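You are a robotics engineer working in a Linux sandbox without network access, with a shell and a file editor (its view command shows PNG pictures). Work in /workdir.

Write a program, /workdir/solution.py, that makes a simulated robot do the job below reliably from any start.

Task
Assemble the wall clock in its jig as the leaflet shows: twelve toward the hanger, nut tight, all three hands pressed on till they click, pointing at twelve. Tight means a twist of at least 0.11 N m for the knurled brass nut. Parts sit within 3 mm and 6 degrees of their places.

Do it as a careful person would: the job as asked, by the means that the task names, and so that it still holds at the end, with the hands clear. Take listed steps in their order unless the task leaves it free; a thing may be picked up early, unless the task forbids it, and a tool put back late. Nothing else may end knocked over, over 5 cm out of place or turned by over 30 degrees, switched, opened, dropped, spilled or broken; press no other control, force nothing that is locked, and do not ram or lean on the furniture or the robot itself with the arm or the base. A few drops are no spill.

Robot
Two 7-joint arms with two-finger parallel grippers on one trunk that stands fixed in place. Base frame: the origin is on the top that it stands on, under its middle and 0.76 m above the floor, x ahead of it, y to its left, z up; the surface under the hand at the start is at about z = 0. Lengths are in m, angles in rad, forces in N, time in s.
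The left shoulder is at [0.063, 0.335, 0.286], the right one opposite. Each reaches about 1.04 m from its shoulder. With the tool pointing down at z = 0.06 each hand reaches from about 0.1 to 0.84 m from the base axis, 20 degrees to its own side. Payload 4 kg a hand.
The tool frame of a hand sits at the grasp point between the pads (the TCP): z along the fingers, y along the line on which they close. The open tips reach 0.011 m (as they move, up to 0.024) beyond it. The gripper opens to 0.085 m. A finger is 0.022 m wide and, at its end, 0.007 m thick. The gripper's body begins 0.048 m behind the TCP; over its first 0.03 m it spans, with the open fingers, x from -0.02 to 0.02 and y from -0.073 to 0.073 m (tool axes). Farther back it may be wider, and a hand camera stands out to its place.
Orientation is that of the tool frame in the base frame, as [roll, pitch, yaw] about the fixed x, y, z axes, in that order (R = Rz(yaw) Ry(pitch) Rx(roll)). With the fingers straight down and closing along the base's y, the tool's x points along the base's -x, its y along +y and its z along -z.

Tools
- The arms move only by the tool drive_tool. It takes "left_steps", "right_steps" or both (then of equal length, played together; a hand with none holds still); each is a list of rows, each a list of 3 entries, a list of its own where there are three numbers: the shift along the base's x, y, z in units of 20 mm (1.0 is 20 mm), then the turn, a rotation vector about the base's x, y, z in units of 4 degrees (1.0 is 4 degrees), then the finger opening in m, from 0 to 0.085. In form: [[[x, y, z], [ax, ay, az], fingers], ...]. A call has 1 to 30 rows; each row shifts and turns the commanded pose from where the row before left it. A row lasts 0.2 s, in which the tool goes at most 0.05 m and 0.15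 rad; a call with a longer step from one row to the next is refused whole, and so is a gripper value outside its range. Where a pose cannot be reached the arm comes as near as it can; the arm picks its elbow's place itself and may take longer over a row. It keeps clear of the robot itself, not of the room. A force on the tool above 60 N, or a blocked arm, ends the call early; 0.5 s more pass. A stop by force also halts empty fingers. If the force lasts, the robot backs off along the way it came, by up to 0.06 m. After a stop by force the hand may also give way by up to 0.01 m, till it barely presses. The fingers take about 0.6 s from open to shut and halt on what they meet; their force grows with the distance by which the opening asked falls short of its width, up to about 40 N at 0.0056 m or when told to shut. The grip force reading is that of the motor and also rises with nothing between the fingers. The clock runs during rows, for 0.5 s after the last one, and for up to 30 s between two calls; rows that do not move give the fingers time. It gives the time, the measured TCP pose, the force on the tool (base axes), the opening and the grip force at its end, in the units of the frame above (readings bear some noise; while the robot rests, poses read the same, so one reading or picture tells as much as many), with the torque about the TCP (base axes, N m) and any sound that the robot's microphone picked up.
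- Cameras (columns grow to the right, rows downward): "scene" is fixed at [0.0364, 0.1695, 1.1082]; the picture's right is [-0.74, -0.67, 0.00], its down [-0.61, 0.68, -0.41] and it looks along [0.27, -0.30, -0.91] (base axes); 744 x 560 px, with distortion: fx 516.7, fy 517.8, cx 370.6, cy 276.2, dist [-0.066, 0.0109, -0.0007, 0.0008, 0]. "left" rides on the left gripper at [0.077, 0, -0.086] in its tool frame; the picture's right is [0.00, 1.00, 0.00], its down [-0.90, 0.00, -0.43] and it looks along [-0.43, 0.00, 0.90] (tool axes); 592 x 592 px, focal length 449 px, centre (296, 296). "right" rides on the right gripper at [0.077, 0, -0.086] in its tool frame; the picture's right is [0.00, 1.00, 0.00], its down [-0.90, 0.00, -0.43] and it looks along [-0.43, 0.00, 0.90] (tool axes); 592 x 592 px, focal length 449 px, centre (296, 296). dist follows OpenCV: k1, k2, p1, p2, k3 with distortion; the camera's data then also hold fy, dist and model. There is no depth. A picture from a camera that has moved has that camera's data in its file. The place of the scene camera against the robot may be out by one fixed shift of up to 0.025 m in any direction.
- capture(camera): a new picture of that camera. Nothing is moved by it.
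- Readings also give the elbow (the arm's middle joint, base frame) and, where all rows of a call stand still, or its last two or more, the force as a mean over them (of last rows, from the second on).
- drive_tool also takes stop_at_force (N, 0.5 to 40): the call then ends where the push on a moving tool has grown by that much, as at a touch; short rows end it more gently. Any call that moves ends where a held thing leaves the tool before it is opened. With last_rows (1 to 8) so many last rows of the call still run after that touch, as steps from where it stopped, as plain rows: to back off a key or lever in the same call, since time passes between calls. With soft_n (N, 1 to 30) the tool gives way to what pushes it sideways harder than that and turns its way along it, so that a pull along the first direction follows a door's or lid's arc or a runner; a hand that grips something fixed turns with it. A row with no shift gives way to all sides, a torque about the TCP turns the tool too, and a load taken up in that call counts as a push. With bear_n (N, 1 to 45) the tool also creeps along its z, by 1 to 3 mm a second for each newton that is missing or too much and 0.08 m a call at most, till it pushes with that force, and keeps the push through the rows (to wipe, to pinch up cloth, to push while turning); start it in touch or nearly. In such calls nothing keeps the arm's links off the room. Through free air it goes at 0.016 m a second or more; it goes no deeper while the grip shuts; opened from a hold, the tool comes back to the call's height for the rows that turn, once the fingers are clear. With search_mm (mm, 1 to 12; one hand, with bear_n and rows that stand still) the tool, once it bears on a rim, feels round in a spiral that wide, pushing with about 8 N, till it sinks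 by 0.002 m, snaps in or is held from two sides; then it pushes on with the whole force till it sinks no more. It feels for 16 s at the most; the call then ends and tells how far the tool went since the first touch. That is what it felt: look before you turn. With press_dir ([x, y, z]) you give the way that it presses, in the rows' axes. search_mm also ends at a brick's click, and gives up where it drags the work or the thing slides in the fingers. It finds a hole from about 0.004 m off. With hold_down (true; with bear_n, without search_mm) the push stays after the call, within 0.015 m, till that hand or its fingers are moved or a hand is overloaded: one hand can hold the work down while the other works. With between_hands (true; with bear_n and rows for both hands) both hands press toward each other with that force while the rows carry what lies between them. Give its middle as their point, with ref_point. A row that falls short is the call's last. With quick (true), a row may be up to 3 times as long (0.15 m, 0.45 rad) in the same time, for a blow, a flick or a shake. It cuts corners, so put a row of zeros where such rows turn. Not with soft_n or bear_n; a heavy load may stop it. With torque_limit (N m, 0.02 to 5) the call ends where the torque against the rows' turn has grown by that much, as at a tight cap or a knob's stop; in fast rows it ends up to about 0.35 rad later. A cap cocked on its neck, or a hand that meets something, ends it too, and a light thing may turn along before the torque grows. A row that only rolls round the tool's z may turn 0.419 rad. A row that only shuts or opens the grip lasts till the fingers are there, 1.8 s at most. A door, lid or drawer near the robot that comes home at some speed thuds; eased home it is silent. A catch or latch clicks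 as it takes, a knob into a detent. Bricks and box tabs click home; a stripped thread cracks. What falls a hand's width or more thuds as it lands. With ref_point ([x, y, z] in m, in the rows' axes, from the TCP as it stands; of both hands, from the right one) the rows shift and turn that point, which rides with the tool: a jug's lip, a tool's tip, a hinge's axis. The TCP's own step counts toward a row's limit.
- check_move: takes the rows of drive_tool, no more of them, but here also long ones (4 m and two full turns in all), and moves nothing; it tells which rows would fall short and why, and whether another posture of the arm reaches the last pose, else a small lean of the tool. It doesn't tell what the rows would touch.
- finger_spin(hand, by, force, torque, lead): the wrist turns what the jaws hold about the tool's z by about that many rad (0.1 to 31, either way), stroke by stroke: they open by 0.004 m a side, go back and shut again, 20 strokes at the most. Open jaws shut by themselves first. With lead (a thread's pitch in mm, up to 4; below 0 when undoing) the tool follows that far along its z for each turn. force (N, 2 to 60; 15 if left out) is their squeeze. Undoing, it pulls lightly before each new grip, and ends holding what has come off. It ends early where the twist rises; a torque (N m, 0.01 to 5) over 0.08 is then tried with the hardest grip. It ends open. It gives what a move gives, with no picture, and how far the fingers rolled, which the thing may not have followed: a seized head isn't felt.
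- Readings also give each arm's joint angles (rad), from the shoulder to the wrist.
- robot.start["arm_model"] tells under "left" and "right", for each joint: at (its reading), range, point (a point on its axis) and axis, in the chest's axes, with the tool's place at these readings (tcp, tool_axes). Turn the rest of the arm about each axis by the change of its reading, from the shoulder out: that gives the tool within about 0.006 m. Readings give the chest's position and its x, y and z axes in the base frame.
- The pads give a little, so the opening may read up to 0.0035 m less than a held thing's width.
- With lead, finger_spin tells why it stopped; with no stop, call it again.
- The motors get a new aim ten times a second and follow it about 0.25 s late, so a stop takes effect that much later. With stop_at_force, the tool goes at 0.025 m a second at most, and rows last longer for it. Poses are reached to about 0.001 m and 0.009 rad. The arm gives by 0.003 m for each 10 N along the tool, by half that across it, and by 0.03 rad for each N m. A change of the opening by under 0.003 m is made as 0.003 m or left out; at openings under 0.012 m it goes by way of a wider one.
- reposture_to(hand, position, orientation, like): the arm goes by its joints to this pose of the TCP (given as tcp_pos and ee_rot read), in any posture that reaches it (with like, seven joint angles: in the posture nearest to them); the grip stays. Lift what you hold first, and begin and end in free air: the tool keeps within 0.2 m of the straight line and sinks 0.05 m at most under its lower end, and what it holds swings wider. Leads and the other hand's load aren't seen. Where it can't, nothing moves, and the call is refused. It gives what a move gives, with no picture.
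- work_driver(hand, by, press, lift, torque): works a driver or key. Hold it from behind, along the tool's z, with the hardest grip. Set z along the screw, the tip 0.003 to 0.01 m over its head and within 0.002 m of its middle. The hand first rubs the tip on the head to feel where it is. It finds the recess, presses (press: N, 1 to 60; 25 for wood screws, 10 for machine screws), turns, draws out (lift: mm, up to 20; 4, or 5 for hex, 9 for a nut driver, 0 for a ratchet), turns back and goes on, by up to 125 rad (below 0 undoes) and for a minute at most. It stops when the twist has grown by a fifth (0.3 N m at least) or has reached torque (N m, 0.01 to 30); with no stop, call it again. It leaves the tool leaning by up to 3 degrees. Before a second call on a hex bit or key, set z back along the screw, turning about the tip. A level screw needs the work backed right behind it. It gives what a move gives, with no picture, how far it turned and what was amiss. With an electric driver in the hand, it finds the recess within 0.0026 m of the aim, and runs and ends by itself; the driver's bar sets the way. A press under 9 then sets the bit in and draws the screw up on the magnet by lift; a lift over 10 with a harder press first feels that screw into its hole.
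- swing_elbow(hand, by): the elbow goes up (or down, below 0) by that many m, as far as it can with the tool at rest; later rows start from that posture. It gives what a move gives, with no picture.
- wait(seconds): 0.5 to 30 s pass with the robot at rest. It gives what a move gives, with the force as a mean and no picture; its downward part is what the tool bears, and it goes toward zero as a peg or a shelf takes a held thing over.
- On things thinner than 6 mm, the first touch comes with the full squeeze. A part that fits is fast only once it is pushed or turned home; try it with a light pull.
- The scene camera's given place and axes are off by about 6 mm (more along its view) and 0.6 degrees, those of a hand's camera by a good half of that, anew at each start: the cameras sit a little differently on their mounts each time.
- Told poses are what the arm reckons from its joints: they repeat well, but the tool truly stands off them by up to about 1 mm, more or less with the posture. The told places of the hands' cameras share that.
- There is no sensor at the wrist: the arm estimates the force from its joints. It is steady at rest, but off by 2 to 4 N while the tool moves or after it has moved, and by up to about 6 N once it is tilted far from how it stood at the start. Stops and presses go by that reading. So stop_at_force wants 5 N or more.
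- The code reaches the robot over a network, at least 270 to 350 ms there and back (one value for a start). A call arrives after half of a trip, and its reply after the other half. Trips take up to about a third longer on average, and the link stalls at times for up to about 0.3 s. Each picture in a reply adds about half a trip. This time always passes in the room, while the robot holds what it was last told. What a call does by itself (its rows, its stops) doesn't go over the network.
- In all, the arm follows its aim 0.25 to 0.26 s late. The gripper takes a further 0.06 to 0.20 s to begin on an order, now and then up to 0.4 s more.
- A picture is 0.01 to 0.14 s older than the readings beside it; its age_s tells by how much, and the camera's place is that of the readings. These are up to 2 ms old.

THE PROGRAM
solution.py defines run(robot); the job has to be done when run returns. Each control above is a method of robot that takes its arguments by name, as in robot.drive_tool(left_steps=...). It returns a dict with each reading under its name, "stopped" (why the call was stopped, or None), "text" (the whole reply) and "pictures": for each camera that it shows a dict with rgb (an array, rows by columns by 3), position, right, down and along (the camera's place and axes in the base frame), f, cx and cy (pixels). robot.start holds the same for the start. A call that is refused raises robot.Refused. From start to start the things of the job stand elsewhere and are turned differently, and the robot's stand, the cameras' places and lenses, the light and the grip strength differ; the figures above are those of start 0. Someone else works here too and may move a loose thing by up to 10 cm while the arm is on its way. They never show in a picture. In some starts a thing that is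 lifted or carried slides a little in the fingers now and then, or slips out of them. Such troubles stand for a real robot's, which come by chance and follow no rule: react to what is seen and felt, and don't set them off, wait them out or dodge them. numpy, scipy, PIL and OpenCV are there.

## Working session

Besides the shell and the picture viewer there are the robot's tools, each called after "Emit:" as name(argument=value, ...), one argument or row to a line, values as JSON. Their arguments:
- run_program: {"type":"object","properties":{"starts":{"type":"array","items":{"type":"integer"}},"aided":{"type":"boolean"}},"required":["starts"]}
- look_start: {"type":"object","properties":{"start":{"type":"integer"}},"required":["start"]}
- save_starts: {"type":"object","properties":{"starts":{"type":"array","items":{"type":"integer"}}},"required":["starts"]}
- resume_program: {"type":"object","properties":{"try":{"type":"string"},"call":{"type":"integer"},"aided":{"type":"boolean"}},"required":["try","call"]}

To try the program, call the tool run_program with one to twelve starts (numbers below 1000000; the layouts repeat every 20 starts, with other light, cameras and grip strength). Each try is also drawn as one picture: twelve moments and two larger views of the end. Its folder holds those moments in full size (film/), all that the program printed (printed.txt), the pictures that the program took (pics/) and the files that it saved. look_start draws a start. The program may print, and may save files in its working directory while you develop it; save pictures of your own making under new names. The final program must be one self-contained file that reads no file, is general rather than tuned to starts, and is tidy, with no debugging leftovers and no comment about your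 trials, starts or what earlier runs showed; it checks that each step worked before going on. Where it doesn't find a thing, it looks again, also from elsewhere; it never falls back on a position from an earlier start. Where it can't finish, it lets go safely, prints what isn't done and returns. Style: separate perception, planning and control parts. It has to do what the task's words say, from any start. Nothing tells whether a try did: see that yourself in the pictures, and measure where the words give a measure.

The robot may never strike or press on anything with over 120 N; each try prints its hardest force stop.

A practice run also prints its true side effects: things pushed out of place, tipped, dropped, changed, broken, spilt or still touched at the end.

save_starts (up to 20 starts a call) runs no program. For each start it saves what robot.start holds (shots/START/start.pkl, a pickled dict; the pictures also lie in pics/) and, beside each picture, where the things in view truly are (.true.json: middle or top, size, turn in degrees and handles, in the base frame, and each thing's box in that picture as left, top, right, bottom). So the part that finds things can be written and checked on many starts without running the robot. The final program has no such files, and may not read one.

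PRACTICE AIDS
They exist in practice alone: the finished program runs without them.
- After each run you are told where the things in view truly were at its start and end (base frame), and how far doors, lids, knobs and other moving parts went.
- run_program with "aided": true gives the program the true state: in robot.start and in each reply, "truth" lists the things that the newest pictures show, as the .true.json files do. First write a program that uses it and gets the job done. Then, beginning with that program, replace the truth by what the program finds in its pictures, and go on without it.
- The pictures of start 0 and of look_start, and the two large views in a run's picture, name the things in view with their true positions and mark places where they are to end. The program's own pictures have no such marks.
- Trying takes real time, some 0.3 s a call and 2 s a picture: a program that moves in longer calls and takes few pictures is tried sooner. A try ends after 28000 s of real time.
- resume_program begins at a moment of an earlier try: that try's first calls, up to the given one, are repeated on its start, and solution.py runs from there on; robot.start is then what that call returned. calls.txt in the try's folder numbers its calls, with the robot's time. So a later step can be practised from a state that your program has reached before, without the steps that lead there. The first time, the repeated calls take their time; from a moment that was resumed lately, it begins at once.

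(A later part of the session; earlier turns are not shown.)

Emit:
run_program(
  starts=[811,831,833,814,817,839,840,841,842,843,844,845],
  aided=true,
)

```text
start 811: the program ran to its end; ended at 1632 s after 440 calls; force stops 0; side effects: none; picture: runs/044_start811/film.png
truly, at the start (base frame, m): rubber gasket middle [0.357, -0.005, 0.054], turned -90.0 degrees; berry clock dial middle [0.305, 0.33, 0.057], turned -55.0 degrees; steel washer middle [0.357, -0.07, 0.053], turned -90.0 degrees; knurled brass nut middle [0.357, -0.132, 0.054], turned -90.0 degrees; hour hand middle [0.261, -0.005, 0.057], turned -90.0 degrees; minute hand middle [0.271, -0.069, 0.057], turned -90.0 degrees; second hand middle [0.272, -0.132, 0.058], turned -90.0 degrees; leaflet middle [0.63, -0.115, 0.373], turned -90.0 degrees; drying box door middle [0.501, -0.076, 0.127], turned to 0.0 degrees (shut 0.0, open 110.0); drying box knob middle [0.494, -0.254, 0.08], turned to -35.0 degrees (shut -35.0, open 35.0); drying box plug middle [0.42, -0.448, 0.16], turned -180.0 degrees; clock movement middle [0.318, 0.13, 0.066], turned -90.0 degrees; clock work board middle [0.305, 0.13, 0.03], turned -90.0 degrees; drying box cord middle [0.472, -0.39, 0.031]
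truly, at the end (base frame, m): berry clock dial middle [0.305, 0.127, 0.07], turned -89.0 degrees; steel washer middle [0.305, 0.127, 0.07], turned -91.0 degrees; knurled brass nut middle [0.305, 0.127, 0.074], turned -111.0 degrees; hour hand middle [0.31, 0.065, 0.065], turned -88.0 degrees; minute hand middle [0.271, -0.068, 0.057], turned -90.0 degrees; second hand middle [0.271, -0.132, 0.058], turned -90.0 degrees; clock movement middle [0.318, 0.127, 0.07], turned -90.0 degrees; clock work board middle [0.305, 0.13, 0.03], turned -90.0 degrees; drying box door middle [0.501, -0.076, 0.127], turned to 0.0 degrees (shut 0.0, open 110.0); leaflet middle [0.63, -0.115, 0.373], turned -90.0 degrees; drying box knob middle [0.494, -0.254, 0.08], turned to -35.0 degrees (shut -35.0, open 35.0)
truly, parts that move: drying box door turns from 0 (shut) to 110 (open) degrees: 0 at the start, 0 to 0 on the way, 0 at the end; drying box knob turns from -35 (shut) to 35 (open) degrees: -35 at the start, -35 to -35 on the way, -35 at the end; press screw turns from 0 (shut) to 1620 (open) degrees: 0 at the start, 0 to 0 on the way, 0 at the end; press ram slides from 0 (shut) to 36 (open) mm: 0 at the start, 0 to 0 on the way, 0 at the end; press plate slides from 0 (shut) to 14 (open) mm: -0 at the start, -0 to -0 on the way, -0 at the end
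Traceback (most recent call last):
  File "solution.py", line 2035, in run
    try: _run(_Spy(robot))
         ~~~~^^^^^^^^^^^^^
  File "solution.py", line 1956, in run
    assembler.assemble()
    ~~~~~~~~~~~~~~~~~~^^
  File "solution.py", line 1612, in assemble
    self.fit_part(part)
    ~~~~~~~~~~~~~^^^^^^
  File "solution.py", line 1625, in fit_part
    self.eyes.find(part)
    ~~~~~~~~~~~~~~^^^^^^
  File "solution.py", line 1538, in find
    found, self.views = self.search(part)
                        ~~~~~~~~~~~^^^^^^
  File "solution.py", line 1512, in search
    findings.append(self.inspect(part, place))
                    ~~~~~~~~~~~~^^^^^^^^^^^^^
  File "solution.py", line 1996, in new
    r=old(*a,**k)
  File "solution.py", line 1485, in inspect
    views = [self.peer_at(place, height, *stance) for stance in [(150, 24), (60, 24), (0, 9)]]
             ~~~~~~~~~~~~^^^^^^^^^^^^^^^^^^^^^^^^
  File "solution.py", line 1339, in peer_at
    return self.look_at(target, *stance)
           ~~~~~~~~~~~~^^^^^^^^^^^^^^^^^
  File "solution.py", line 1333, in look_at
    self.travel(drawn_within_reach(shift(z=max(rise, 0)) @ goal), FULL_OPENING)
    ~~~~~~~~~~~^^^^^^^^^^^^^^^^^^^^^^^^^^^^^^^^^^^^^^^^^^^^^^^^^^^^^^^^^^^^^^^^
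  File "solution.py", line 1327, in travel
    self.arm.follow(route, 36)
    ~~~~~~~~~~~~~~~^^^^^^^^^^^
  File "solution.py", line 1168, in follow
    stopped = self.drive(steps)
  File "solution.py", line 1149, in drive
    self.reply = self.robot.drive_tool(**{self.side + "_steps": rows}, **options)
                 ~~~~~~~~~~~~~~~~~~~~~^^^^^^^^^^^^^^^^^^^^^^^^^^^^^^^^^^^^^^^^^^^
  File "solution.py", line 1981, in f
    if _CTX['clock']>_LIMIT[0] or time.process_time()>_LIMIT[1]: raise RuntimeError('out of time')
                                                                 ^^^^^^^^^^^^^^^^^^^^^^^^^^^^^^^^^
RuntimeError: out of time

start 831: the program ran to its end; ended at 841 s after 323 calls; force stops 0; side effects: none; picture: runs/044_start831/film.png
truly, at the start (base frame, m): rubber gasket middle [0.357, -0.005, 0.054], turned -90.0 degrees; berry clock dial middle [0.305, 0.33, 0.057], turned -55.0 degrees; steel washer middle [0.357, -0.07, 0.053], turned -90.0 degrees; knurled brass nut middle [0.357, -0.132, 0.054], turned -90.0 degrees; hour hand middle [0.26, -0.005, 0.057], turned -90.0 degrees; minute hand middle [0.271, -0.069, 0.057], turned -90.0 degrees; second hand middle [0.271, -0.132, 0.058], turned -90.0 degrees; drying box knob middle [0.494, -0.254, 0.08], turned to -35.0 degrees (shut -35.0, open 35.0); leaflet middle [0.63, -0.115, 0.373], turned -90.0 degrees; drying box door middle [0.501, -0.076, 0.127], turned to 0.0 degrees (shut 0.0, open 110.0); drying box plug middle [0.42, -0.448, 0.16], turned 180.0 degrees; drying box cord middle [0.471, -0.39, 0.031]; clock movement middle [0.318, 0.13, 0.066], turned -90.0 degrees; clock work board middle [0.305, 0.13, 0.03], turned -90.0 degrees
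truly, at the end (base frame, m): berry clock dial middle [0.305, 0.131, 0.067], turned -88.0 degrees; steel washer middle [0.305, 0.131, 0.066], turned -179.0 degrees; knurled brass nut middle [0.305, 0.13, 0.071], turned -113.0 degrees; hour hand middle [0.322, 0.131, 0.079], turned -90.0 degrees; minute hand middle [0.333, 0.131, 0.085], turned -89.0 degrees; second hand middle [0.333, 0.131, 0.092], turned -89.0 degrees; clock work board middle [0.305, 0.13, 0.03], turned -90.0 degrees; drying box door middle [0.501, -0.076, 0.127], turned to 0.0 degrees (shut 0.0, open 110.0); leaflet middle [0.63, -0.115, 0.373], turned -90.0 degrees
truly, parts that move: drying box knob turns from -35 (shut) to 35 (open) degrees: -35 at the start, -35 to -35 on the way, -35 at the end; drying box door turns from 0 (shut) to 110 (open) degrees: 0 at the start, 0 to 0 on the way, 0 at the end; press screw turns from 0 (shut) to 1620 (open) degrees: 0 at the start, 0 to 0 on the way, 0 at the end; kitchen scale tare button slides from 0 (shut) to 2 (open) mm: -0 at the start, -0 to -0 on the way, -0 at the end; press plate slides from 0 (shut) to 14 (open) mm: -0 at the start, -0 to -0 on the way, -0 at the end; press ram slides from 0 (shut) to 36 (open) mm: 0 at the start, 0 to 0 on the way, 0 at the end
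The clock is assembled.

start 833: the program ran to its end; ended at 1115 s after 443 calls; force stops 0; side effects: none; picture: runs/044_start833/film.png
truly, at the start (base frame, m): rubber gasket middle [0.357, -0.105, 0.054], turned -90.0 degrees; berry clock dial middle [0.305, 0.23, 0.057], turned -55.0 degrees; steel washer middle [0.357, -0.17, 0.053], turned -90.0 degrees; knurled brass nut middle [0.357, -0.232, 0.054], turned -90.0 degrees; hour hand middle [0.26, -0.105, 0.057], turned -90.0 degrees; minute hand middle [0.271, -0.169, 0.057], turned -90.0 degrees; second hand middle [0.271, -0.232, 0.058], turned -90.0 degrees; drying box plug middle [0.42, -0.548, 0.16], turned 180.0 degrees; drying box knob middle [0.494, -0.354, 0.08], turned to -35.0 degrees (shut -35.0, open 35.0); leaflet middle [0.63, -0.215, 0.373], turned -90.0 degrees; drying box cord middle [0.471, -0.49, 0.031]; drying box door middle [0.501, -0.176, 0.127], turned to 0.0 degrees (shut 0.0, open 110.0); press screw middle [0.72, 0.219, 0.203], turned to 0.0 degrees (shut 0.0, open 1620.0); clock movement middle [0.318, 0.03, 0.066], turned -90.0 degrees; clock work board middle [0.305, 0.03, 0.03], turned -90.0 degrees; press ram middle [0.72, 0.2, 0.101], slid to 0.0 (shut 0.0, open 0.036)
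truly, at the end (base frame, m): berry clock dial middle [0.306, 0.03, 0.067], turned -88.0 degrees; steel washer middle [0.306, 0.03, 0.066], turned -91.0 degrees; knurled brass nut middle [0.306, 0.029, 0.071], turned -111.0 degrees; hour hand middle [0.323, 0.03, 0.079], turned -88.0 degrees; minute hand middle [0.333, 0.03, 0.085], turned -89.0 degrees; second hand middle [0.334, 0.03, 0.092], turned -89.0 degrees; clock work board middle [0.305, 0.03, 0.03], turned -90.0 degrees; leaflet middle [0.63, -0.215, 0.373], turned -90.0 degrees; drying box door middle [0.501, -0.176, 0.127], turned to 0.0 degrees (shut 0.0, open 110.0)
truly, parts that move: drying box knob turns from -35 (shut) to 35 (open) degrees: -35 at the start, -35 to -35 on the way, -35 at the end; drying box door turns from 0 (shut) to 110 (open) degrees: 0 at the start, 0 to 0 on the way, 0 at the end; press screw turns from 0 (shut) to 1620 (open) degrees: 0 at the start, 0 to 0 on the way, 0 at the end; press ram slides from 0 (shut) to 36 (open) mm: 0 at the start, 0 to 0 on the way, 0 at the end; press plate slides from 0 (shut) to 14 (open) mm: -0 at the start, -0 to -0 on the way, -0 at the end; kitchen scale tare button slides from 0 (shut) to 2 (open) mm: -0 at the start, -0 to -0 on the way, -0 at the end
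The clock is assembled.

start 814: the program ran to its end; ended at 869 s after 341 calls; force stops 0; side effects: none; picture: runs/044_start814/film.png
truly, at the start (base frame, m): rubber gasket middle [0.307, -0.005, 0.054], turned -90.0 degrees; berry clock dial middle [0.255, 0.33, 0.057], turned -55.0 degrees; steel washer middle [0.307, -0.07, 0.053], turned -90.0 degrees; knurled brass nut middle [0.307, -0.132, 0.054], turned -90.0 degrees; hour hand middle [0.21, -0.005, 0.057], turned -90.0 degrees; minute hand middle [0.221, -0.069, 0.057], turned -90.0 degrees; second hand middle [0.221, -0.132, 0.058], turned -90.0 degrees; leaflet middle [0.573, -0.113, 0.373], turned -90.0 degrees; drying box door middle [0.451, -0.076, 0.127], turned to 0.0 degrees (shut 0.0, open 110.0); drying box knob middle [0.444, -0.254, 0.08], turned to -35.0 degrees (shut -35.0, open 35.0); drying box plug middle [0.37, -0.448, 0.16], turned 180.0 degrees; press screw middle [0.67, 0.319, 0.203], turned to 0.0 degrees (shut 0.0, open 1620.0); clock movement middle [0.268, 0.13, 0.066], turned -90.0 degrees; drying box cord middle [0.421, -0.39, 0.031]; press ram middle [0.67, 0.3, 0.101], slid to 0.0 (shut 0.0, open 0.036); clock work board middle [0.255, 0.13, 0.03], turned -90.0 degrees
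truly, at the end (base frame, m): berry clock dial middle [0.255, 0.129, 0.067], turned -89.0 degrees; steel washer middle [0.255, 0.129, 0.066], turned 25.0 degrees; knurled brass nut middle [0.255, 0.13, 0.071], turned -106.0 degrees; hour hand middle [0.272, 0.129, 0.079], turned -91.0 degrees; minute hand middle [0.283, 0.13, 0.085], turned -90.0 degrees; second hand middle [0.283, 0.13, 0.092], turned -89.0 degrees; clock work board middle [0.255, 0.13, 0.03], turned -90.0 degrees; drying box door middle [0.451, -0.076, 0.127], turned to 0.0 degrees (shut 0.0, open 110.0); leaflet middle [0.573, -0.113, 0.373], turned -90.0 degrees
truly, parts that move: drying box door turns from 0 (shut) to 110 (open) degrees: 0 at the start, 0 to 0 on the way, 0 at the end; drying box knob turns from -35 (shut) to 35 (open) degrees: -35 at the start, -35 to -35 on the way, -35 at the end; press screw turns from 0 (shut) to 1620 (open) degrees: 0 at the start, 0 to 0 on the way, 0 at the end; press ram slides from 0 (shut) to 36 (open) mm: 0 at the start, 0 to 0 on the way, 0 at the end; press plate slides from 0 (shut) to 14 (open) mm: -0 at the start, -0 to -0 on the way, -0 at the end; kitchen scale tare button slides from 0 (shut) to 2 (open) mm: -0 at the start, -0 to -0 on the way, -0 at the end
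The clock is assembled.

start 817: the program ran to its end; ended at 846 s after 315 calls; force stops 0; side effects: none; picture: runs/044_start817/film.png
truly, at the start (base frame, m): rubber gasket middle [0.307, -0.005, 0.054], turned -90.0 degrees; berry clock dial middle [0.255, 0.33, 0.057], turned -55.0 degrees; steel washer middle [0.307, -0.07, 0.053], turned -90.0 degrees; knurled brass nut middle [0.307, -0.132, 0.054], turned -90.0 degrees; hour hand middle [0.21, -0.005, 0.057], turned -90.0 degrees; minute hand middle [0.221, -0.069, 0.057], turned -90.0 degrees; second hand middle [0.221, -0.132, 0.058], turned -90.0 degrees; leaflet middle [0.58, -0.115, 0.373], turned -90.0 degrees; drying box door middle [0.451, -0.076, 0.127], turned to 0.0 degrees (shut 0.0, open 110.0); clock movement middle [0.268, 0.13, 0.066], turned -90.0 degrees; drying box knob middle [0.444, -0.254, 0.08], turned to -35.0 degrees (shut -35.0, open 35.0); clock work board middle [0.255, 0.13, 0.03], turned -90.0 degrees; drying box plug middle [0.37, -0.448, 0.16], turned 180.0 degrees; press screw middle [0.67, 0.319, 0.203], turned to 0.0 degrees (shut 0.0, open 1620.0); drying box cord middle [0.421, -0.39, 0.031]; press ram middle [0.67, 0.3, 0.101], slid to 0.0 (shut 0.0, open 0.036)
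truly, at the end (base frame, m): berry clock dial middle [0.255, 0.131, 0.067], turned -90.0 degrees; steel washer middle [0.254, 0.131, 0.066], turned -64.0 degrees; knurled brass nut middle [0.255, 0.13, 0.071], turned -111.0 degrees; hour hand middle [0.272, 0.131, 0.079], turned -88.0 degrees; minute hand middle [0.283, 0.131, 0.085], turned -90.0 degrees; second hand middle [0.283, 0.13, 0.092], turned -91.0 degrees; clock work board middle [0.255, 0.13, 0.03], turned -90.0 degrees; leaflet middle [0.58, -0.115, 0.373], turned -90.0 degrees; drying box door middle [0.451, -0.076, 0.127], turned to 0.0 degrees (shut 0.0, open 110.0)
truly, parts that move: drying box door turns from 0 (shut) to 110 (open) degrees: 0 at the start, 0 to 0 on the way, 0 at the end; drying box knob turns from -35 (shut) to 35 (open) degrees: -35 at the start, -35 to -35 on the way, -35 at the end; press screw turns from 0 (shut) to 1620 (open) degrees: 0 at the start, 0 to 0 on the way, 0 at the end; press ram slides from 0 (shut) to 36 (open) mm: 0 at the start, 0 to 0 on the way, 0 at the end; press plate slides from 0 (shut) to 14 (open) mm: -0 at the start, -0 to -0 on the way, -0 at the end
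The clock is assembled.

start 839: the program ran to its end; ended at 1325 s after 484 calls; force stops 0; side effects: none; picture: runs/044_start839/film.png
truly, at the start (base frame, m): rubber gasket middle [0.307, -0.005, 0.054], turned -90.0 degrees; berry clock dial middle [0.255, 0.33, 0.057], turned -55.0 degrees; steel washer middle [0.307, -0.07, 0.053], turned -90.0 degrees; knurled brass nut middle [0.307, -0.132, 0.054], turned -90.0 degrees; hour hand middle [0.21, -0.005, 0.057], turned -90.0 degrees; minute hand middle [0.221, -0.069, 0.057], turned -90.0 degrees; second hand middle [0.221, -0.132, 0.058], turned -90.0 degrees; leaflet middle [0.587, -0.112, 0.373], turned -92.0 degrees; drying box door middle [0.451, -0.076, 0.127], turned to 0.0 degrees (shut 0.0, open 110.0); press screw middle [0.67, 0.319, 0.203], turned to 0.0 degrees (shut 0.0, open 1620.0); clock movement middle [0.268, 0.13, 0.066], turned -90.0 degrees; drying box knob middle [0.444, -0.254, 0.08], turned to -35.0 degrees (shut -35.0, open 35.0); clock work board middle [0.255, 0.13, 0.03], turned -90.0 degrees; press ram middle [0.67, 0.3, 0.101], slid to 0.0 (shut 0.0, open 0.036); press plate middle [0.67, 0.3, 0.069], slid to -0.0 (shut 0.0, open 0.014); drying box plug middle [0.37, -0.448, 0.16], turned 180.0 degrees
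truly, at the end (base frame, m): berry clock dial middle [0.254, 0.13, 0.067], turned -90.0 degrees; steel washer middle [0.255, 0.13, 0.066], turned -154.0 degrees; knurled brass nut middle [0.255, 0.129, 0.071], turned -110.0 degrees; hour hand middle [0.272, 0.13, 0.079], turned -89.0 degrees; minute hand middle [0.283, 0.129, 0.085], turned -90.0 degrees; second hand middle [0.283, 0.129, 0.092], turned -91.0 degrees; clock work board middle [0.255, 0.13, 0.03], turned -90.0 degrees; leaflet middle [0.587, -0.112, 0.373], turned -92.0 degrees; drying box door middle [0.451, -0.076, 0.127], turned to 0.0 degrees (shut 0.0, open 110.0)
truly, parts that move: drying box door turns from 0 (shut) to 110 (open) degrees: 0 at the start, 0 to 0 on the way, 0 at the end; press screw turns from 0 (shut) to 1620 (open) degrees: 0 at the start, 0 to 0 on the way, 0 at the end; drying box knob turns from -35 (shut) to 35 (open) degrees: -35 at the start, -35 to -35 on the way, -35 at the end; press ram slides from 0 (shut) to 36 (open) mm: 0 at the start, 0 to 0 on the way, 0 at the end; press plate slides from 0 (shut) to 14 (open) mm: -0 at the start, -0 to -0 on the way, -0 at the end
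The clock is assembled.

start 840: the program ran to its end; ended at 912 s after 334 calls; force stops 0; side effects: none; picture: runs/044_start840/film.png
truly, at the start (base frame, m): rubber gasket middle [0.357, -0.055, 0.054], turned -90.0 degrees; berry clock dial middle [0.305, 0.28, 0.057], turned -55.0 degrees; steel washer middle [0.357, -0.12, 0.053], turned -90.0 degrees; knurled brass nut middle [0.357, -0.182, 0.054], turned -90.0 degrees; hour hand middle [0.26, -0.055, 0.057], turned -90.0 degrees; minute hand middle [0.271, -0.119, 0.057], turned -90.0 degrees; second hand middle [0.271, -0.182, 0.058], turned -90.0 degrees; drying box knob middle [0.494, -0.304, 0.08], turned to -35.0 degrees (shut -35.0, open 35.0); drying box plug middle [0.42, -0.498, 0.16], turned 180.0 degrees; leaflet middle [0.63, -0.165, 0.373], turned -90.0 degrees; drying box door middle [0.501, -0.126, 0.127], turned to 0.0 degrees (shut 0.0, open 110.0); drying box cord middle [0.471, -0.44, 0.031]; clock movement middle [0.318, 0.08, 0.066], turned -90.0 degrees; press screw middle [0.72, 0.269, 0.203], turned to 0.0 degrees (shut 0.0, open 1620.0); clock work board middle [0.305, 0.08, 0.03], turned -90.0 degrees; press ram middle [0.72, 0.25, 0.101], slid to 0.0 (shut 0.0, open 0.036)
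truly, at the end (base frame, m): berry clock dial middle [0.305, 0.081, 0.067], turned -90.0 degrees; steel washer middle [0.306, 0.081, 0.066], turned -94.0 degrees; knurled brass nut middle [0.305, 0.08, 0.071], turned -112.0 degrees; hour hand middle [0.323, 0.081, 0.079], turned -88.0 degrees; minute hand middle [0.333, 0.081, 0.085], turned -90.0 degrees; second hand middle [0.334, 0.08, 0.092], turned -91.0 degrees; clock work board middle [0.305, 0.08, 0.03], turned -90.0 degrees; leaflet middle [0.63, -0.165, 0.373], turned -90.0 degrees; drying box door middle [0.501, -0.126, 0.127], turned to 0.0 degrees (shut 0.0, open 110.0)
truly, parts that move: drying box knob turns from -35 (shut) to 35 (open) degrees: -35 at the start, -35 to -35 on the way, -35 at the end; drying box door turns from 0 (shut) to 110 (open) degrees: 0 at the start, 0 to 0 on the way, 0 at the end; press screw turns from 0 (shut) to 1620 (open) degrees: 0 at the start, 0 to 0 on the way, 0 at the end; press ram slides from 0 (shut) to 36 (open) mm: 0 at the start, 0 to 0 on the way, 0 at the end; press plate slides from 0 (shut) to 14 (open) mm: -0 at the start, -0 to -0 on the way, -0 at the end; kitchen scale tare button slides from 0 (shut) to 2 (open) mm: -0 at the start, -0 to -0 on the way, -0 at the end
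The clock is assembled.

start 841: the program ran to its end; ended at 1283 s after 468 calls; force stops 0; side effects: none; picture: runs/044_start841/film.png
truly, at the start (base frame, m): rubber gasket middle [0.357, -0.005, 0.054], turned -90.0 degrees; berry clock dial middle [0.305, 0.33, 0.057], turned -55.0 degrees; steel washer middle [0.357, -0.07, 0.053], turned -90.0 degrees; knurled brass nut middle [0.357, -0.132, 0.054], turned -90.0 degrees; hour hand middle [0.26, -0.005, 0.057], turned -90.0 degrees; minute hand middle [0.271, -0.069, 0.057], turned -90.0 degrees; second hand middle [0.271, -0.132, 0.058], turned -90.0 degrees; leaflet middle [0.63, -0.115, 0.373], turned -90.0 degrees; drying box plug middle [0.42, -0.448, 0.16], turned 180.0 degrees; drying box knob middle [0.494, -0.254, 0.08], turned to -35.0 degrees (shut -35.0, open 35.0); drying box door middle [0.501, -0.076, 0.127], turned to 0.0 degrees (shut 0.0, open 110.0); clock movement middle [0.318, 0.13, 0.066], turned -90.0 degrees; clock work board middle [0.305, 0.13, 0.03], turned -90.0 degrees; drying box cord middle [0.471, -0.39, 0.031]
truly, at the end (base frame, m): berry clock dial middle [0.305, 0.13, 0.067], turned -92.0 degrees; steel washer middle [0.305, 0.131, 0.066], turned -95.0 degrees; knurled brass nut middle [0.305, 0.13, 0.071], turned 158.0 degrees; hour hand middle [0.322, 0.13, 0.079], turned -90.0 degrees; minute hand middle [0.333, 0.13, 0.085], turned -91.0 degrees; second hand middle [0.333, 0.13, 0.092], turned -90.0 degrees; clock work board middle [0.305, 0.13, 0.03], turned -90.0 degrees; drying box door middle [0.501, -0.076, 0.127], turned to 0.0 degrees (shut 0.0, open 110.0); leaflet middle [0.63, -0.115, 0.373], turned -90.0 degrees
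truly, parts that move: drying box knob turns from -35 (shut) to 35 (open) degrees: -35 at the start, -35 to -35 on the way, -35 at the end; drying box door turns from 0 (shut) to 110 (open) degrees: 0 at the start, 0 to 0 on the way, 0 at the end; press screw turns from 0 (shut) to 1620 (open) degrees: 0 at the start, 0 to 0 on the way, 0 at the end; press ram slides from 0 (shut) to 36 (open) mm: 0 at the start, 0 to 0 on the way, 0 at the end; press plate slides from 0 (shut) to 14 (open) mm: -0 at the start, -0 to -0 on the way, -0 at the end
The clock is assembled.

start 842: the program ran to its end; ended at 910 s after 325 calls; force stops 0; side effects: none; picture: runs/044_start842/film.png
truly, at the start (base frame, m): rubber gasket middle [0.307, -0.005, 0.054], turned -90.0 degrees; berry clock dial middle [0.255, 0.33, 0.057], turned -55.0 degrees; steel washer middle [0.307, -0.07, 0.053], turned -90.0 degrees; knurled brass nut middle [0.307, -0.132, 0.054], turned -90.0 degrees; hour hand middle [0.21, -0.005, 0.057], turned -90.0 degrees; minute hand middle [0.221, -0.069, 0.057], turned -90.0 degrees; second hand middle [0.221, -0.132, 0.058], turned -90.0 degrees; leaflet middle [0.58, -0.115, 0.373], turned -90.0 degrees; drying box door middle [0.451, -0.076, 0.127], turned to 0.0 degrees (shut 0.0, open 110.0); drying box knob middle [0.444, -0.254, 0.08], turned to -35.0 degrees (shut -35.0, open 35.0); drying box plug middle [0.37, -0.448, 0.16], turned 180.0 degrees; press screw middle [0.67, 0.319, 0.203], turned to 0.0 degrees (shut 0.0, open 1620.0); drying box cord middle [0.421, -0.39, 0.031]; clock movement middle [0.268, 0.13, 0.066], turned -90.0 degrees; press ram middle [0.67, 0.3, 0.101], slid to 0.0 (shut 0.0, open 0.036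); clock work board middle [0.255, 0.13, 0.03], turned -90.0 degrees
truly, at the end (base frame, m): berry clock dial middle [0.256, 0.131, 0.067], turned -89.0 degrees; steel washer middle [0.255, 0.131, 0.066], turned 27.0 degrees; knurled brass nut middle [0.255, 0.13, 0.071], turned -108.0 degrees; hour hand middle [0.273, 0.131, 0.079], turned -89.0 degrees; minute hand middle [0.283, 0.131, 0.085], turned -88.0 degrees; second hand middle [0.284, 0.132, 0.092], turned -88.0 degrees; clock work board middle [0.255, 0.13, 0.03], turned -90.0 degrees; drying box door middle [0.451, -0.076, 0.127], turned to 0.0 degrees (shut 0.0, open 110.0); leaflet middle [0.58, -0.115, 0.373], turned -90.0 degrees
truly, parts that move: drying box door turns from 0 (shut) to 110 (open) degrees: 0 at the start, 0 to 0 on the way, 0 at the end; drying box knob turns from -35 (shut) to 35 (open) degrees: -35 at the start, -35 to -35 on the way, -35 at the end; press screw turns from 0 (shut) to 1620 (open) degrees: 0 at the start, 0 to 0 on the way, 0 at the end; press ram slides from 0 (shut) to 36 (open) mm: 0 at the start, 0 to 0 on the way, 0 at the end; press plate slides from 0 (shut) to 14 (open) mm: -0 at the start, -0 to -0 on the way, -0 at the end; kitchen scale tare button slides from 0 (shut) to 2 (open) mm: -0 at the start, -0 to -0 on the way, -0 at the end
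The clock is assembled.

start 843: the program ran to its end; ended at 980 s after 352 calls; force stops 0; side effects: none; picture: runs/044_start843/film.png
truly, at the start (base frame, m): rubber gasket middle [0.307, -0.055, 0.054], turned -90.0 degrees; berry clock dial middle [0.255, 0.28, 0.057], turned -55.0 degrees; steel washer middle [0.307, -0.12, 0.053], turned -90.0 degrees; knurled brass nut middle [0.307, -0.182, 0.054], turned -90.0 degrees; hour hand middle [0.21, -0.055, 0.057], turned -90.0 degrees; minute hand middle [0.221, -0.119, 0.057], turned -90.0 degrees; second hand middle [0.221, -0.182, 0.058], turned -90.0 degrees; leaflet middle [0.58, -0.165, 0.373], turned -90.0 degrees; drying box knob middle [0.444, -0.304, 0.08], turned to -35.0 degrees (shut -35.0, open 35.0); drying box plug middle [0.37, -0.498, 0.16], turned 180.0 degrees; drying box door middle [0.451, -0.126, 0.127], turned to 0.0 degrees (shut 0.0, open 110.0); drying box cord middle [0.421, -0.44, 0.031]; press screw middle [0.67, 0.269, 0.203], turned to 0.0 degrees (shut 0.0, open 1620.0); clock movement middle [0.268, 0.08, 0.066], turned -90.0 degrees; press ram middle [0.67, 0.25, 0.101], slid to 0.0 (shut 0.0, open 0.036); clock work board middle [0.255, 0.08, 0.03], turned -90.0 degrees
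truly, at the end (base frame, m): berry clock dial middle [0.255, 0.081, 0.067], turned -89.0 degrees; steel washer middle [0.255, 0.081, 0.066], turned -93.0 degrees; knurled brass nut middle [0.255, 0.08, 0.071], turned -111.0 degrees; hour hand middle [0.272, 0.081, 0.079], turned -89.0 degrees; minute hand middle [0.283, 0.08, 0.085], turned -90.0 degrees; second hand middle [0.283, 0.081, 0.092], turned -89.0 degrees; clock work board middle [0.255, 0.08, 0.03], turned -90.0 degrees; leaflet middle [0.58, -0.165, 0.373], turned -90.0 degrees; drying box door middle [0.451, -0.126, 0.127], turned to 0.0 degrees (shut 0.0, open 110.0)
truly, parts that move: drying box knob turns from -35 (shut) to 35 (open) degrees: -35 at the start, -35 to -35 on the way, -35 at the end; drying box door turns from 0 (shut) to 110 (open) degrees: 0 at the start, 0 to 0 on the way, 0 at the end; press screw turns from 0 (shut) to 1620 (open) degrees: 0 at the start, 0 to 0 on the way, 0 at the end; press ram slides from 0 (shut) to 36 (open) mm: 0 at the start, 0 to 0 on the way, 0 at the end; press plate slides from 0 (shut) to 14 (open) mm: -0 at the start, -0 to -0 on the way, -0 at the end; kitchen scale tare button slides from 0 (shut) to 2 (open) mm: -0 at the start, -0 to -0 on the way, -0 at the end
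The clock is assembled.

start 844: the program ran to its end; ended at 1044 s after 376 calls; force stops 0; side effects: none; picture: runs/044_start844/film.png
truly, at the start (base frame, m): rubber gasket middle [0.307, -0.005, 0.054], turned -90.0 degrees; berry clock dial middle [0.255, 0.33, 0.057], turned -55.0 degrees; steel washer middle [0.307, -0.07, 0.053], turned -90.0 degrees; knurled brass nut middle [0.307, -0.132, 0.054], turned -90.0 degrees; hour hand middle [0.21, -0.005, 0.057], turned -90.0 degrees; minute hand middle [0.221, -0.069, 0.057], turned -90.0 degrees; second hand middle [0.221, -0.132, 0.058], turned -90.0 degrees; leaflet middle [0.58, -0.115, 0.373], turned -90.0 degrees; drying box door middle [0.451, -0.076, 0.127], turned to 0.0 degrees (shut 0.0, open 110.0); clock movement middle [0.268, 0.13, 0.066], turned -90.0 degrees; drying box knob middle [0.444, -0.254, 0.08], turned to -35.0 degrees (shut -35.0, open 35.0); clock work board middle [0.255, 0.13, 0.03], turned -90.0 degrees; drying box plug middle [0.37, -0.448, 0.16], turned 180.0 degrees; press screw middle [0.67, 0.319, 0.203], turned to 0.0 degrees (shut 0.0, open 1620.0); drying box cord middle [0.421, -0.39, 0.031]
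truly, at the end (base frame, m): berry clock dial middle [0.254, 0.13, 0.067], turned -90.0 degrees; steel washer middle [0.255, 0.13, 0.066], turned -97.0 degrees; knurled brass nut middle [0.255, 0.129, 0.071], turned -109.0 degrees; hour hand middle [0.272, 0.129, 0.079], turned -91.0 degrees; minute hand middle [0.283, 0.129, 0.085], turned -90.0 degrees; second hand middle [0.283, 0.129, 0.092], turned -91.0 degrees; clock work board middle [0.255, 0.13, 0.03], turned -90.0 degrees; leaflet middle [0.58, -0.115, 0.373], turned -90.0 degrees; drying box door middle [0.451, -0.076, 0.127], turned to 0.0 degrees (shut 0.0, open 110.0)
truly, parts that move: drying box door turns from 0 (shut) to 110 (open) degrees: 0 at the start, 0 to 0 on the way, 0 at the end; drying box knob turns from -35 (shut) to 35 (open) degrees: -35 at the start, -35 to -35 on the way, -35 at the end; press screw turns from 0 (shut) to 1620 (open) degrees: 0 at the start, 0 to 0 on the way, 0 at the end; press ram slides from 0 (shut) to 36 (open) mm: 0 at the start, 0 to 0 on the way, 0 at the end; press plate slides from 0 (shut) to 14 (open) mm: -0 at the start, -0 to -0 on the way, -0 at the end
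The clock is assembled.

start 845: the program ran to its end; ended at 1394 s after 631 calls; force stops 0; side effects: none; picture: runs/044_start845/film.png
truly, at the start (base frame, m): rubber gasket middle [0.357, -0.005, 0.054], turned -90.0 degrees; berry clock dial middle [0.305, 0.33, 0.057], turned -55.0 degrees; steel washer middle [0.357, -0.07, 0.053], turned -90.0 degrees; knurled brass nut middle [0.357, -0.132, 0.054], turned -90.0 degrees; hour hand middle [0.26, -0.005, 0.057], turned -90.0 degrees; minute hand middle [0.271, -0.069, 0.057], turned -90.0 degrees; second hand middle [0.271, -0.132, 0.058], turned -90.0 degrees; leaflet middle [0.63, -0.115, 0.373], turned -90.0 degrees; drying box knob middle [0.494, -0.254, 0.08], turned to -35.0 degrees (shut -35.0, open 35.0); drying box door middle [0.501, -0.076, 0.127], turned to 0.0 degrees (shut 0.0, open 110.0); drying box plug middle [0.42, -0.448, 0.16], turned 180.0 degrees; clock movement middle [0.318, 0.13, 0.066], turned -90.0 degrees; clock work board middle [0.305, 0.13, 0.03], turned -90.0 degrees; press screw middle [0.72, 0.319, 0.203], turned to 0.0 degrees (shut 0.0, open 1620.0); drying box cord middle [0.471, -0.39, 0.031]; press ram middle [0.72, 0.3, 0.101], slid to 0.0 (shut 0.0, open 0.036)
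truly, at the end (base frame, m): berry clock dial middle [0.306, 0.131, 0.067], turned -109.0 degrees; steel washer middle [0.267, 0.099, 0.066], turned -158.0 degrees; knurled brass nut middle [0.357, -0.132, 0.054], turned -90.0 degrees; hour hand middle [0.261, -0.005, 0.057], turned -90.0 degrees; minute hand middle [0.271, -0.069, 0.057], turned -90.0 degrees; second hand middle [0.272, -0.132, 0.058], turned -90.0 degrees; clock movement middle [0.318, 0.13, 0.066], turned -89.0 degrees; clock work board middle [0.305, 0.13, 0.03], turned -90.0 degrees; drying box door middle [0.501, -0.076, 0.127], turned to 0.0 degrees (shut 0.0, open 110.0); leaflet middle [0.63, -0.115, 0.373], turned -90.0 degrees
truly, parts that move: drying box knob turns from -35 (shut) to 35 (open) degrees: -35 at the start, -35 to -35 on the way, -35 at the end; drying box door turns from 0 (shut) to 110 (open) degrees: 0 at the start, 0 to 0 on the way, 0 at the end; press screw turns from 0 (shut) to 1620 (open) degrees: 0 at the start, 0 to 0 on the way, 0 at the end; press ram slides from 0 (shut) to 36 (open) mm: 0 at the start, 0 to 0 on the way, 0 at the end; press plate slides from 0 (shut) to 14 (open) mm: -0 at the start, -0 to -0 on the way, -0 at the end; kitchen scale tare button slides from 0 (shut) to 2 (open) mm: -0 at the start, -0 to -0 on the way, -0 at the end
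Stopped: the washer could not be fitted
Not fitted: washer, nut, hour hand, minute hand, second hand
```

```bash
cd /workdir; sed -n 8,200p runs/044_start811/dbg.txt | cut -c1-210
```

```text
[132 c72 p22]   home left
[140 c76 p24] shaft 305.27 128.96
[140 c76 p24]  dial skew 2.4  TRUE [305. 130.] z60 h2 t0
[140 c76 p24]  confirm dial 2 [305.2 128.7  60.4] t[-0. -0.] h2.5 0.75  TRUE [305. 130.] z60 h2 t0
[159 c88 p28] DROP washer 3/22 from [325.1 -51.3  49.2]  TRUE [323. -58.] z40 h1 t0
[159 c88 p28] >> washer: it left the fingers; trying again
[189 c101 p33]  inspect washer [323.3 -59.7  39.9] t[0. 2.] h-0.0 0.75  TRUE [323. -58.] z40 h1 t0
[189 c101 p33]  grasp washer (array([327.2, -59.7,  65.3]), array([  0.,   0., -13.]), 'cost 4.0 open 36 spare 2.2', array([0., 0., 1.]), False)
[198 c103 p34]  confirm washer 4 [323.3 -59.7  40.4] t[2. 1.] h-0.2 0.75  TRUE [323. -58.] z40 h1 t0
[207 c110 p35]  held washer [-0.8  0.2  0. ] [ 0.1 -0.3 -0. ]  TRUE [323. -59.] z44 h1 t0
[218 c114 p36]   feel 5 short 8.5 F [1.4, 1.5, 0.1]
[236 c124 p39] shaft 305.11 129.29
[236 c124 p39]  confirm washer 2 [304.5 129.4  65.1] t[-1.  1.] h-0.3 0.46  TRUE [304. 130.] z65 h1 t0
[267 c138 p43]   feel 5 short 4.8 F [1.5, 0.3, 0.3]
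[280 c145 p45] shaft 305.01 129.50
[280 c145 p45]  confirm nut 2 [305.  129.4  72.6] t[ 1. -0.] h-0.2 0.51  TRUE [304. 130.] z73 h0 t0
[349 c152 p45]   home left
[415 c159 p45]   home left
[447 c162 p45]   !! finger_spin None ['fingers rolled: 6.091', 'strokes: 3'] [0.3046, 0.1294, 0.0954] 0.0309 [ 0.1  0.5 -0.8  2.2  0.6  0.7  1.6]
[455 c166 p45]   home left
[464 c170 p47] shaft 305.52 128.80
[464 c170 p47]  dial skew 1.2  TRUE [305. 130.] z60 h1 t0
[464 c170 p47]  confirm nut 2 [305.4 128.9  68. ] t[ 1. -0.] h1.0 0.48  TRUE [305. 130.] z68 h12 t0
[475 c174 p49] shaft 305.39 128.74
[475 c174 p49]  confirm nut 2 [305.3 128.7  68.1] t[ 1. -0.] h1.0 0.49  TRUE [305. 130.] z68 h12 t0
[519 c177 p49]   !! finger_spin the twist at the wrist rose to the torque asked for ['fingers rolled: 6.405', 'strokes: 4'] [0.3051, 0.1302, 0.0954] 0.0309 [ 0.2  0.5 -0.7  2.2  0.5  0.6  1.5]
[527 c181 p49]   home left
[549 c184 p49]   !! finger_spin the twist at the wrist rose to the torque asked for ['fingers rolled: 0.175', 'strokes: 2'] [0.304, 0.1303, 0.0925] 0.0309 [ 0.6  0.4 -0.1  2.2  0.   0.5 -0.4]
[571 c190 p49]   !! finger_spin the twist at the wrist rose to the torque asked for ['fingers rolled: 0.175', 'strokes: 2'] [0.3044, 0.13, 0.0955] 0.0309 [ 0.6  0.4 -0.1  2.2  0.1  0.5 -0.4]
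[583 c197 p51] shaft 305.32 128.93
[583 c197 p51]  confirm nut 2 [305.3 128.9  66.9] t[ 1. -0.] h1.1 0.39  TRUE [305. 130.] z67 h-19 t0
[589 c199 p51]   home left
[606 c209 p54]   !! drive_tool stopped in row 13 (left hand): the held thing left the tool; the commanded pose is now the measured one [] [0.2946, 0.0825, 0.1098] 0.0 
[606 c209 p54] >> hour hand: stopped in row 13 (left hand): the held thing left the tool; the commanded pose is now the measured one; trying again
[641 c222 p59]  inspect hour hand [292.7  64.2  71.4] t[ 2. 45.] h1.4 0.44  TRUE [292.6  66.2] z61 h6 t42
[641 c222 p59]  grasp hour hand (array([303.2,  79.4,  93.3]), array([ -8.6, -30. ,   1.1]), 'cost 11.7 open 13 spare 0.2', array([17,  0,  5]), np.False_)
[678 c225 p59]   home left
[684 c227 p60]  confirm hour hand 4 [292.8  64.3  69.4] t[ 3. 45.] h1.6 0.41  TRUE [292.6  66.2] z61 h6 t42
[689 c230 p60] >> hour hand: the fingers missed it; trying again
[699 c234 p60]   home left
[705 c238 p62]  grasp hour hand (array([289.3,  77.5,  95.3]), array([ -2.9, -29.8,   3.2]), 'cost 6.8 open 22 spare 0.5', array([0., 0., 3.]), np.False_)
[716 c241 p62]   home left
[721 c243 p63] >> hour hand: it is no longer where it was; trying again
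[732 c247 p63]   home left
[761 c257 p68]  inspect hour hand [291.4  64.4  69.1] t[ 6. 42.] h-3.0 0.47  TRUE [290.5  66.4] z61 h2 t42
[761 c257 p68]  grasp hour hand None
[761 c257 p68]  drag (array([291.7,  62.8, 101.5]), 60, array([ 9.2, 22.2,  0. ]))
[801 c262 p68]   home left
[801 c262 p68] >> hour hand: it had to be drawn into the open; trying again
[835 c274 p73]  inspect hour hand [292.5  62.1  63.5] t[ 5. 32.] h-1.6 0.32  TRUE [292.5  64.4] z57 h2 t33
[835 c274 p73]  grasp hour hand None
[835 c274 p73]  drag None
[835 c274 p73] >> hour hand: it lies where the fingers can't get at it; trying again
[901 c287 p78]  inspect hour hand [292.6  62.2  63.3] t[ 6. 32.] h-1.3 0.33  TRUE [292.5  64.4] z57 h2 t33
[901 c287 p78]  grasp hour hand None
[901 c287 p78]  drag None
[901 c287 p78] >> hour hand: it lies where the fingers can't get at it; trying again
[962 c300 p83]  inspect hour hand [292.7  62.   63.8] t[ 6. 32.] h-1.4 0.33  TRUE [292.5  64.4] z57 h2 t33
[962 c300 p83]  grasp hour hand None
[962 c300 p83]  drag None
[962 c300 p83] >> hour hand: it lies where the fingers can't get at it; trying again
[1025 c313 p88]  inspect hour hand [292.6  62.   63.5] t[ 5. 32.] h-1.6 0.33  TRUE [292.5  64.4] z57 h2 t33
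[1025 c313 p88]  grasp hour hand None
[1025 c313 p88]  drag None
[1025 c313 p88] >> hour hand: it lies where the fingers can't get at it; trying again
[1062 c317 p88]   home left
[1094 c327 p93]  inspect hour hand [292.6  62.   63.7] t[ 5. 32.] h-1.6 0.33  TRUE [292.5  64.4] z57 h2 t33
[1094 c327 p93]  grasp hour hand None
[1094 c327 p93]  drag None
[1094 c327 p93] >> hour hand: it lies where the fingers can't get at it; trying again
[1157 c340 p98]  inspect hour hand [292.5  62.   63.5] t[ 5. 32.] h-1.6 0.32  TRUE [292.5  64.4] z57 h2 t33
[1157 c340 p98]  grasp hour hand None
[1157 c340 p98]  drag None
[1157 c340 p98] >> hour hand: it lies where the fingers can't get at it; trying again
[1218 c353 p103]  inspect hour hand [292.6  61.8  64.1] t[ 5. 32.] h-1.8 0.31  TRUE [292.5  64.4] z57 h2 t33
[1218 c353 p103]  grasp hour hand None
[1218 c353 p103]  drag None
[1218 c353 p103] >> hour hand: it lies where the fingers can't get at it; trying again
[1278 c366 p108]  inspect hour hand [292.5  61.9  64. ] t[ 5. 33.] h-1.4 0.31  TRUE [292.5  64.4] z57 h2 t33
[1278 c366 p108]  grasp hour hand None
[1278 c366 p108]  drag None
[1278 c366 p108] >> hour hand: it lies where the fingers can't get at it; trying again
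[1314 c370 p108]   home left
[1343 c380 p113]  inspect hour hand [292.6  61.9  63.6] t[ 4. 32.] h-1.8 0.32  TRUE [292.5  64.4] z57 h2 t33
[1343 c380 p113]  grasp hour hand None
[1343 c380 p113]  drag None
[1343 c380 p113] >> hour hand: it lies where the fingers can't get at it; trying again
[1403 c393 p118]  inspect hour hand [292.5  62.1  63.5] t[ 5. 34.] h-1.5 0.34  TRUE [292.5  64.4] z57 h2 t33
[1403 c393 p118]  grasp hour hand None
[1403 c393 p118]  drag None
[1403 c393 p118] >> hour hand: it lies where the fingers can't get at it; trying again
[1464 c406 p123]  inspect hour hand [292.5  62.   63.6] t[ 5. 33.] h-1.4 0.33  TRUE [292.5  64.4] z57 h2 t33
[1464 c406 p123]  grasp hour hand None
[1464 c406 p123]  drag None
[1464 c406 p123] >> hour hand: it lies where the fingers can't get at it; trying again
[1530 c419 p128]  inspect hour hand [292.5  62.   63.5] t[ 4. 33.] h-1.8 0.33  TRUE [292.5  64.4] z57 h2 t33
[1530 c419 p128]  grasp hour hand None
[1530 c419 p128]  drag None
[1530 c419 p128] >> hour hand: it lies where the fingers can't get at it; trying again
[1563 c423 p128]   home left
[1595 c433 p133]  inspect hour hand [292.6  61.9  64. ] t[ 5. 33.] h-1.6 0.33  TRUE [292.5  64.4] z57 h2 t33
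[1595 c433 p133]  grasp hour hand None
[1595 c433 p133]  drag None
[1595 c433 p133] >> hour hand: it lies where the fingers can't get at it; trying again
[1631 c440 p135] end cpu 702
```

```bash
cd /workdir; sed -n 8,200p runs/044_start845/dbg.txt | cut -c1-200 | head -70
```

```text
[95 c58 p20] shaft 306.41 127.86
[95 c58 p20]  confirm gasket 2 [306.8 128.3  57.1] t[-1. -0.] h-0.6 0.49  TRUE [306. 131.] z57 h0 t0
[111 c68 p23]  held dial [ 0.8 -0.2  1.3] [ 1.5  0.6 -0.4]  TRUE [304. 330.] z57 h35 t2
[133 c77 p26] shaft 305.85 128.37
[133 c77 p26]  dial skew 2.6  TRUE [305. 131.] z60 h3 t0
[133 c77 p26]  confirm dial 2 [305.1 129.   60.5] t[-0. -0.] h2.2 0.66  TRUE [305. 131.] z60 h3 t0
[140 c79 p26]   home left
[160 c91 p30] DROP washer 10/22 from [323.8  27.7  84.6]  TRUE [326.  16.] z40 h0 t0
[160 c91 p30] >> washer: it left the fingers; trying again
[188 c104 p35]  inspect washer [326.5  13.8  40. ] t[-0.  1.] h-90.1 0.72  TRUE [326.  16.] z40 h0 t0
[188 c104 p35]  grasp washer (array([327.2,  17.7,  65.4]), array([80. , 12.8, -2.3]), 'cost 4.6 open 36 spare 2.1', array([0., 0., 1.]), False)
[199 c106 p36]  confirm washer 4 [326.5  13.8  40.3] t[-0.  1.] h-90.1 0.53  TRUE [370.  54.] z40 h0 t0
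[199 c106 p36] >> washer: it is no longer where it was; trying again
[229 c119 p41]  inspect washer [370.8  51.6  39.8] t[-0.  0.] h-90.2 0.72  TRUE [370.  54.] z40 h0 t0
[229 c119 p41]  grasp washer (array([374.5,  50.3,  65.4]), array([-20. ,  -4.4, -12.2]), 'cost 4.1 open 36 spare 1.9', array([0., 0., 1.]), False)
[237 c121 p42]  confirm washer 4 [370.8  51.6  40.4] t[0. 1.] h-90.2 0.71  TRUE [370.  54.] z40 h0 t0
[242 c124 p42]   feel 5 short 1.2 F [0.6, 0.3, 5.3]
[244 c126 p42] >> washer: the fingers missed it; trying again
[258 c133 p44]  grasp washer (array([370.9,  47.5,  65.4]), array([100. , -12.8,  -2.3]), 'cost 4.9 open 36 spare 2.2', array([0., 0., 1.]), False)
[268 c138 p45]   feel 5 short 2.3 F [-0.3, 1.0, 6.8]
[271 c140 p45]   !! drive_tool stopped in row 1 (left hand): the held thing left the tool; the commanded pose is now the measured one [] [0.3736, 0.0501, 0.0681] 0.0 
[271 c140 p45] >> washer: the fingers missed it; trying again
[280 c144 p45]   home left
[287 c148 p47]  grasp washer (array([373.5,  48.2,  65.4]), array([110. , -12.2,  -4.4]), 'cost 4.8 open 36 spare 1.9', array([0., 0., 1.]), False)
[287 c148 p47]  drag (array([372.1,  52.2,  65. ]), 90, array([12.,  0.,  0.]))
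[296 c150 p47]   feel 5 short 4.5 F [-0.1, 0.5, 2.6]
[304 c153 p47]   home left
[304 c153 p47] >> washer: it had to be drawn into the open; trying again
[330 c165 p52]  inspect washer [379.3  51.   39.9] t[0. 1.] h-45.2 0.74  TRUE [379.  53.] z40 h5 t0
[330 c165 p52]  grasp washer (array([383.2,  50.4,  65.4]), array([-10. ,  -2.3, -12.8]), 'cost 4.1 open 36 spare 2.1', array([0., 0., 1.]), False)
[339 c167 p53]  confirm washer 4 [379.3  51.   40.7] t[1. 0.] h-45.2 0.74  TRUE [379.  53.] z40 h5 t0
[344 c170 p53]   feel 5 short 1.2 F [-0.1, 1.0, 4.8]
[347 c172 p53] >> washer: the fingers missed it; trying again
[359 c179 p55]  grasp washer (array([380.2,  48. ,  65.4]), array([100. , -12.8,  -2.3]), 'cost 5.0 open 36 spare 2.4', array([0., 0., 1.]), False)
[369 c184 p56]   feel 5 short 1.4 F [-0.2, 1.3, 4.4]
[378 c189 p57]   !! drive_tool stopped in row 16 (left hand): the held thing left the tool; the commanded pose is now the measured one [] [0.3202, 0.1117, 0.1244] 0.0 
[378 c189 p57] >> washer: stopped in row 16 (left hand): the held thing left the tool; the commanded pose is now the measured one; trying again
[406 c202 p62]  inspect washer [314.3 107.8  66.5] t[ 1. -5.] h-0.1 0.53  TRUE [313. 110.] z65 h122 t180
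[406 c202 p62]  grasp washer (array([315.7, 104. ,  91.5]), array([110. , -12.2,  -4.4]), 'cost 5.5 open 36 spare 2.6', array([0., 0., 1.]), False)
[418 c204 p63]  confirm washer 4 [314.3 107.9  65. ] t[-0.  1.] h-0.1 0.45  TRUE [313. 110.] z65 h122 t180
[423 c207 p63]   feel 5 short 2.0 F [-0.3, 1.1, 3.9]
[426 c209 p63] >> washer: the fingers missed it; trying again
[438 c216 p65]  grasp washer (array([312.6, 102.1,  91.5]), array([100. , -12.8,  -2.3]), 'cost 6.7 open 36 spare 2.1', array([0., 0., 1.]), False)
[448 c221 p66]   feel 5 short 1.4 F [-0.8, 1.3, 4.6]
[451 c223 p66] >> washer: the fingers missed it; trying again
[465 c230 p68]  grasp washer (array([311.2, 108.6,  91.5]), array([100. ,  12.8,   2.3]), 'cost 7.3 open 36 spare 2.0', array([0., 0., 1.]), False)
[465 c230 p68]  drag (array([311.9, 104.4,  91.3]), 90, array([ -4.6, -11.1,   0. ]))
[474 c232 p68]   feel 5 short 2.9 F [-1.1, 0.3, 2.6]
[482 c235 p68]   home left
[482 c235 p68] >> washer: it had to be drawn into the open; trying again
[508 c247 p73]  inspect washer [308.9  99.7  66.4] t[1. 4.] h-0.4 0.51  TRUE [308. 102.] z65 h117 t180
[508 c247 p73]  grasp washer (array([309.6,  95.9,  91.4]), array([100. , -12.8,  -2.3]), 'cost 6.2 open 36 spare 2.6', array([0., 0., 1.]), False)
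[519 c249 p74]  confirm washer 4 [309.   99.7  65.4] t[1. 3.] h-0.5 0.51  TRUE [308. 102.] z65 h117 t180
[527 c254 p74] >> washer: the fingers missed it; trying again
[539 c261 p76]  confirm washer 1 [308.6  99.5  65.4] t[1. 3.] h-0.4 0.02  TRUE [301. 101.] z65 h108 t180
[564 c272 p81]  inspect washer [302.2  98.9  65.9] t[ 1. -2.] h-135.3 0.53  TRUE [301. 101.] z65 h108 t180
[564 c272 p81]  grasp washer (array([302.9, 102.8,  91.4]), array([80. , 12.8, -2.3]), 'cost 5.8 open 36 spare 2.1', array([0., 0., 1.]), False)
[572 c274 p82]  confirm washer 4 [302.2  98.9  65.2] t[1. 2.] h-135.2 0.53  TRUE [301. 101.] z65 h108 t180
[580 c279 p82] >> washer: the fingers missed it; trying again
[592 c286 p84]  grasp washer (array([300.9,  94.5,  91.4]), array([ 80. , -12.8,   2.3]), 'cost 6.3 open 36 spare 2.0', array([0., 0., 1.]), False)
[592 c286 p84]  drag (array([299.7,  98.9,  91.3]), 90, array([-12.,   0.,   0.]))
[600 c288 p84]   feel 5 short 2.5 F [-0.3, 0.8, 3.8]
[609 c291 p84]   home left
[609 c291 p84] >> washer: it had to be drawn into the open; trying again
[635 c303 p89]  inspect washer [293.   98.7  66.1] t[ 0. -4.] h-180.0 0.54  TRUE [292. 101.] z65 h110 t180
[635 c303 p89]  grasp washer (array([294.4, 102.4,  91.3]), array([70. , 12.2, -4.4]), 'cost 5.7 open 36 spare 2.4', array([0., 0., 1.]), False)
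[645 c305 p90]  confirm washer 4 [292.9  98.8  65. ] t[0. 2.] h-180.0 0.52  TRUE [292. 101.] z65 h110 t180
[653 c310 p90] >> washer: the fingers missed it; trying again
[665 c317 p92]  confirm washer 1 [292.8  97.6  67.4] t[1. 2.] h180.0 0.10  TRUE [300.  98.] z65 h118 t180
[690 c328 p97]  inspect washer [300.   96.2  65.8] t[ 1. -1.] h-135.3 0.51  TRUE [300.  98.] z65 h118 t180
```

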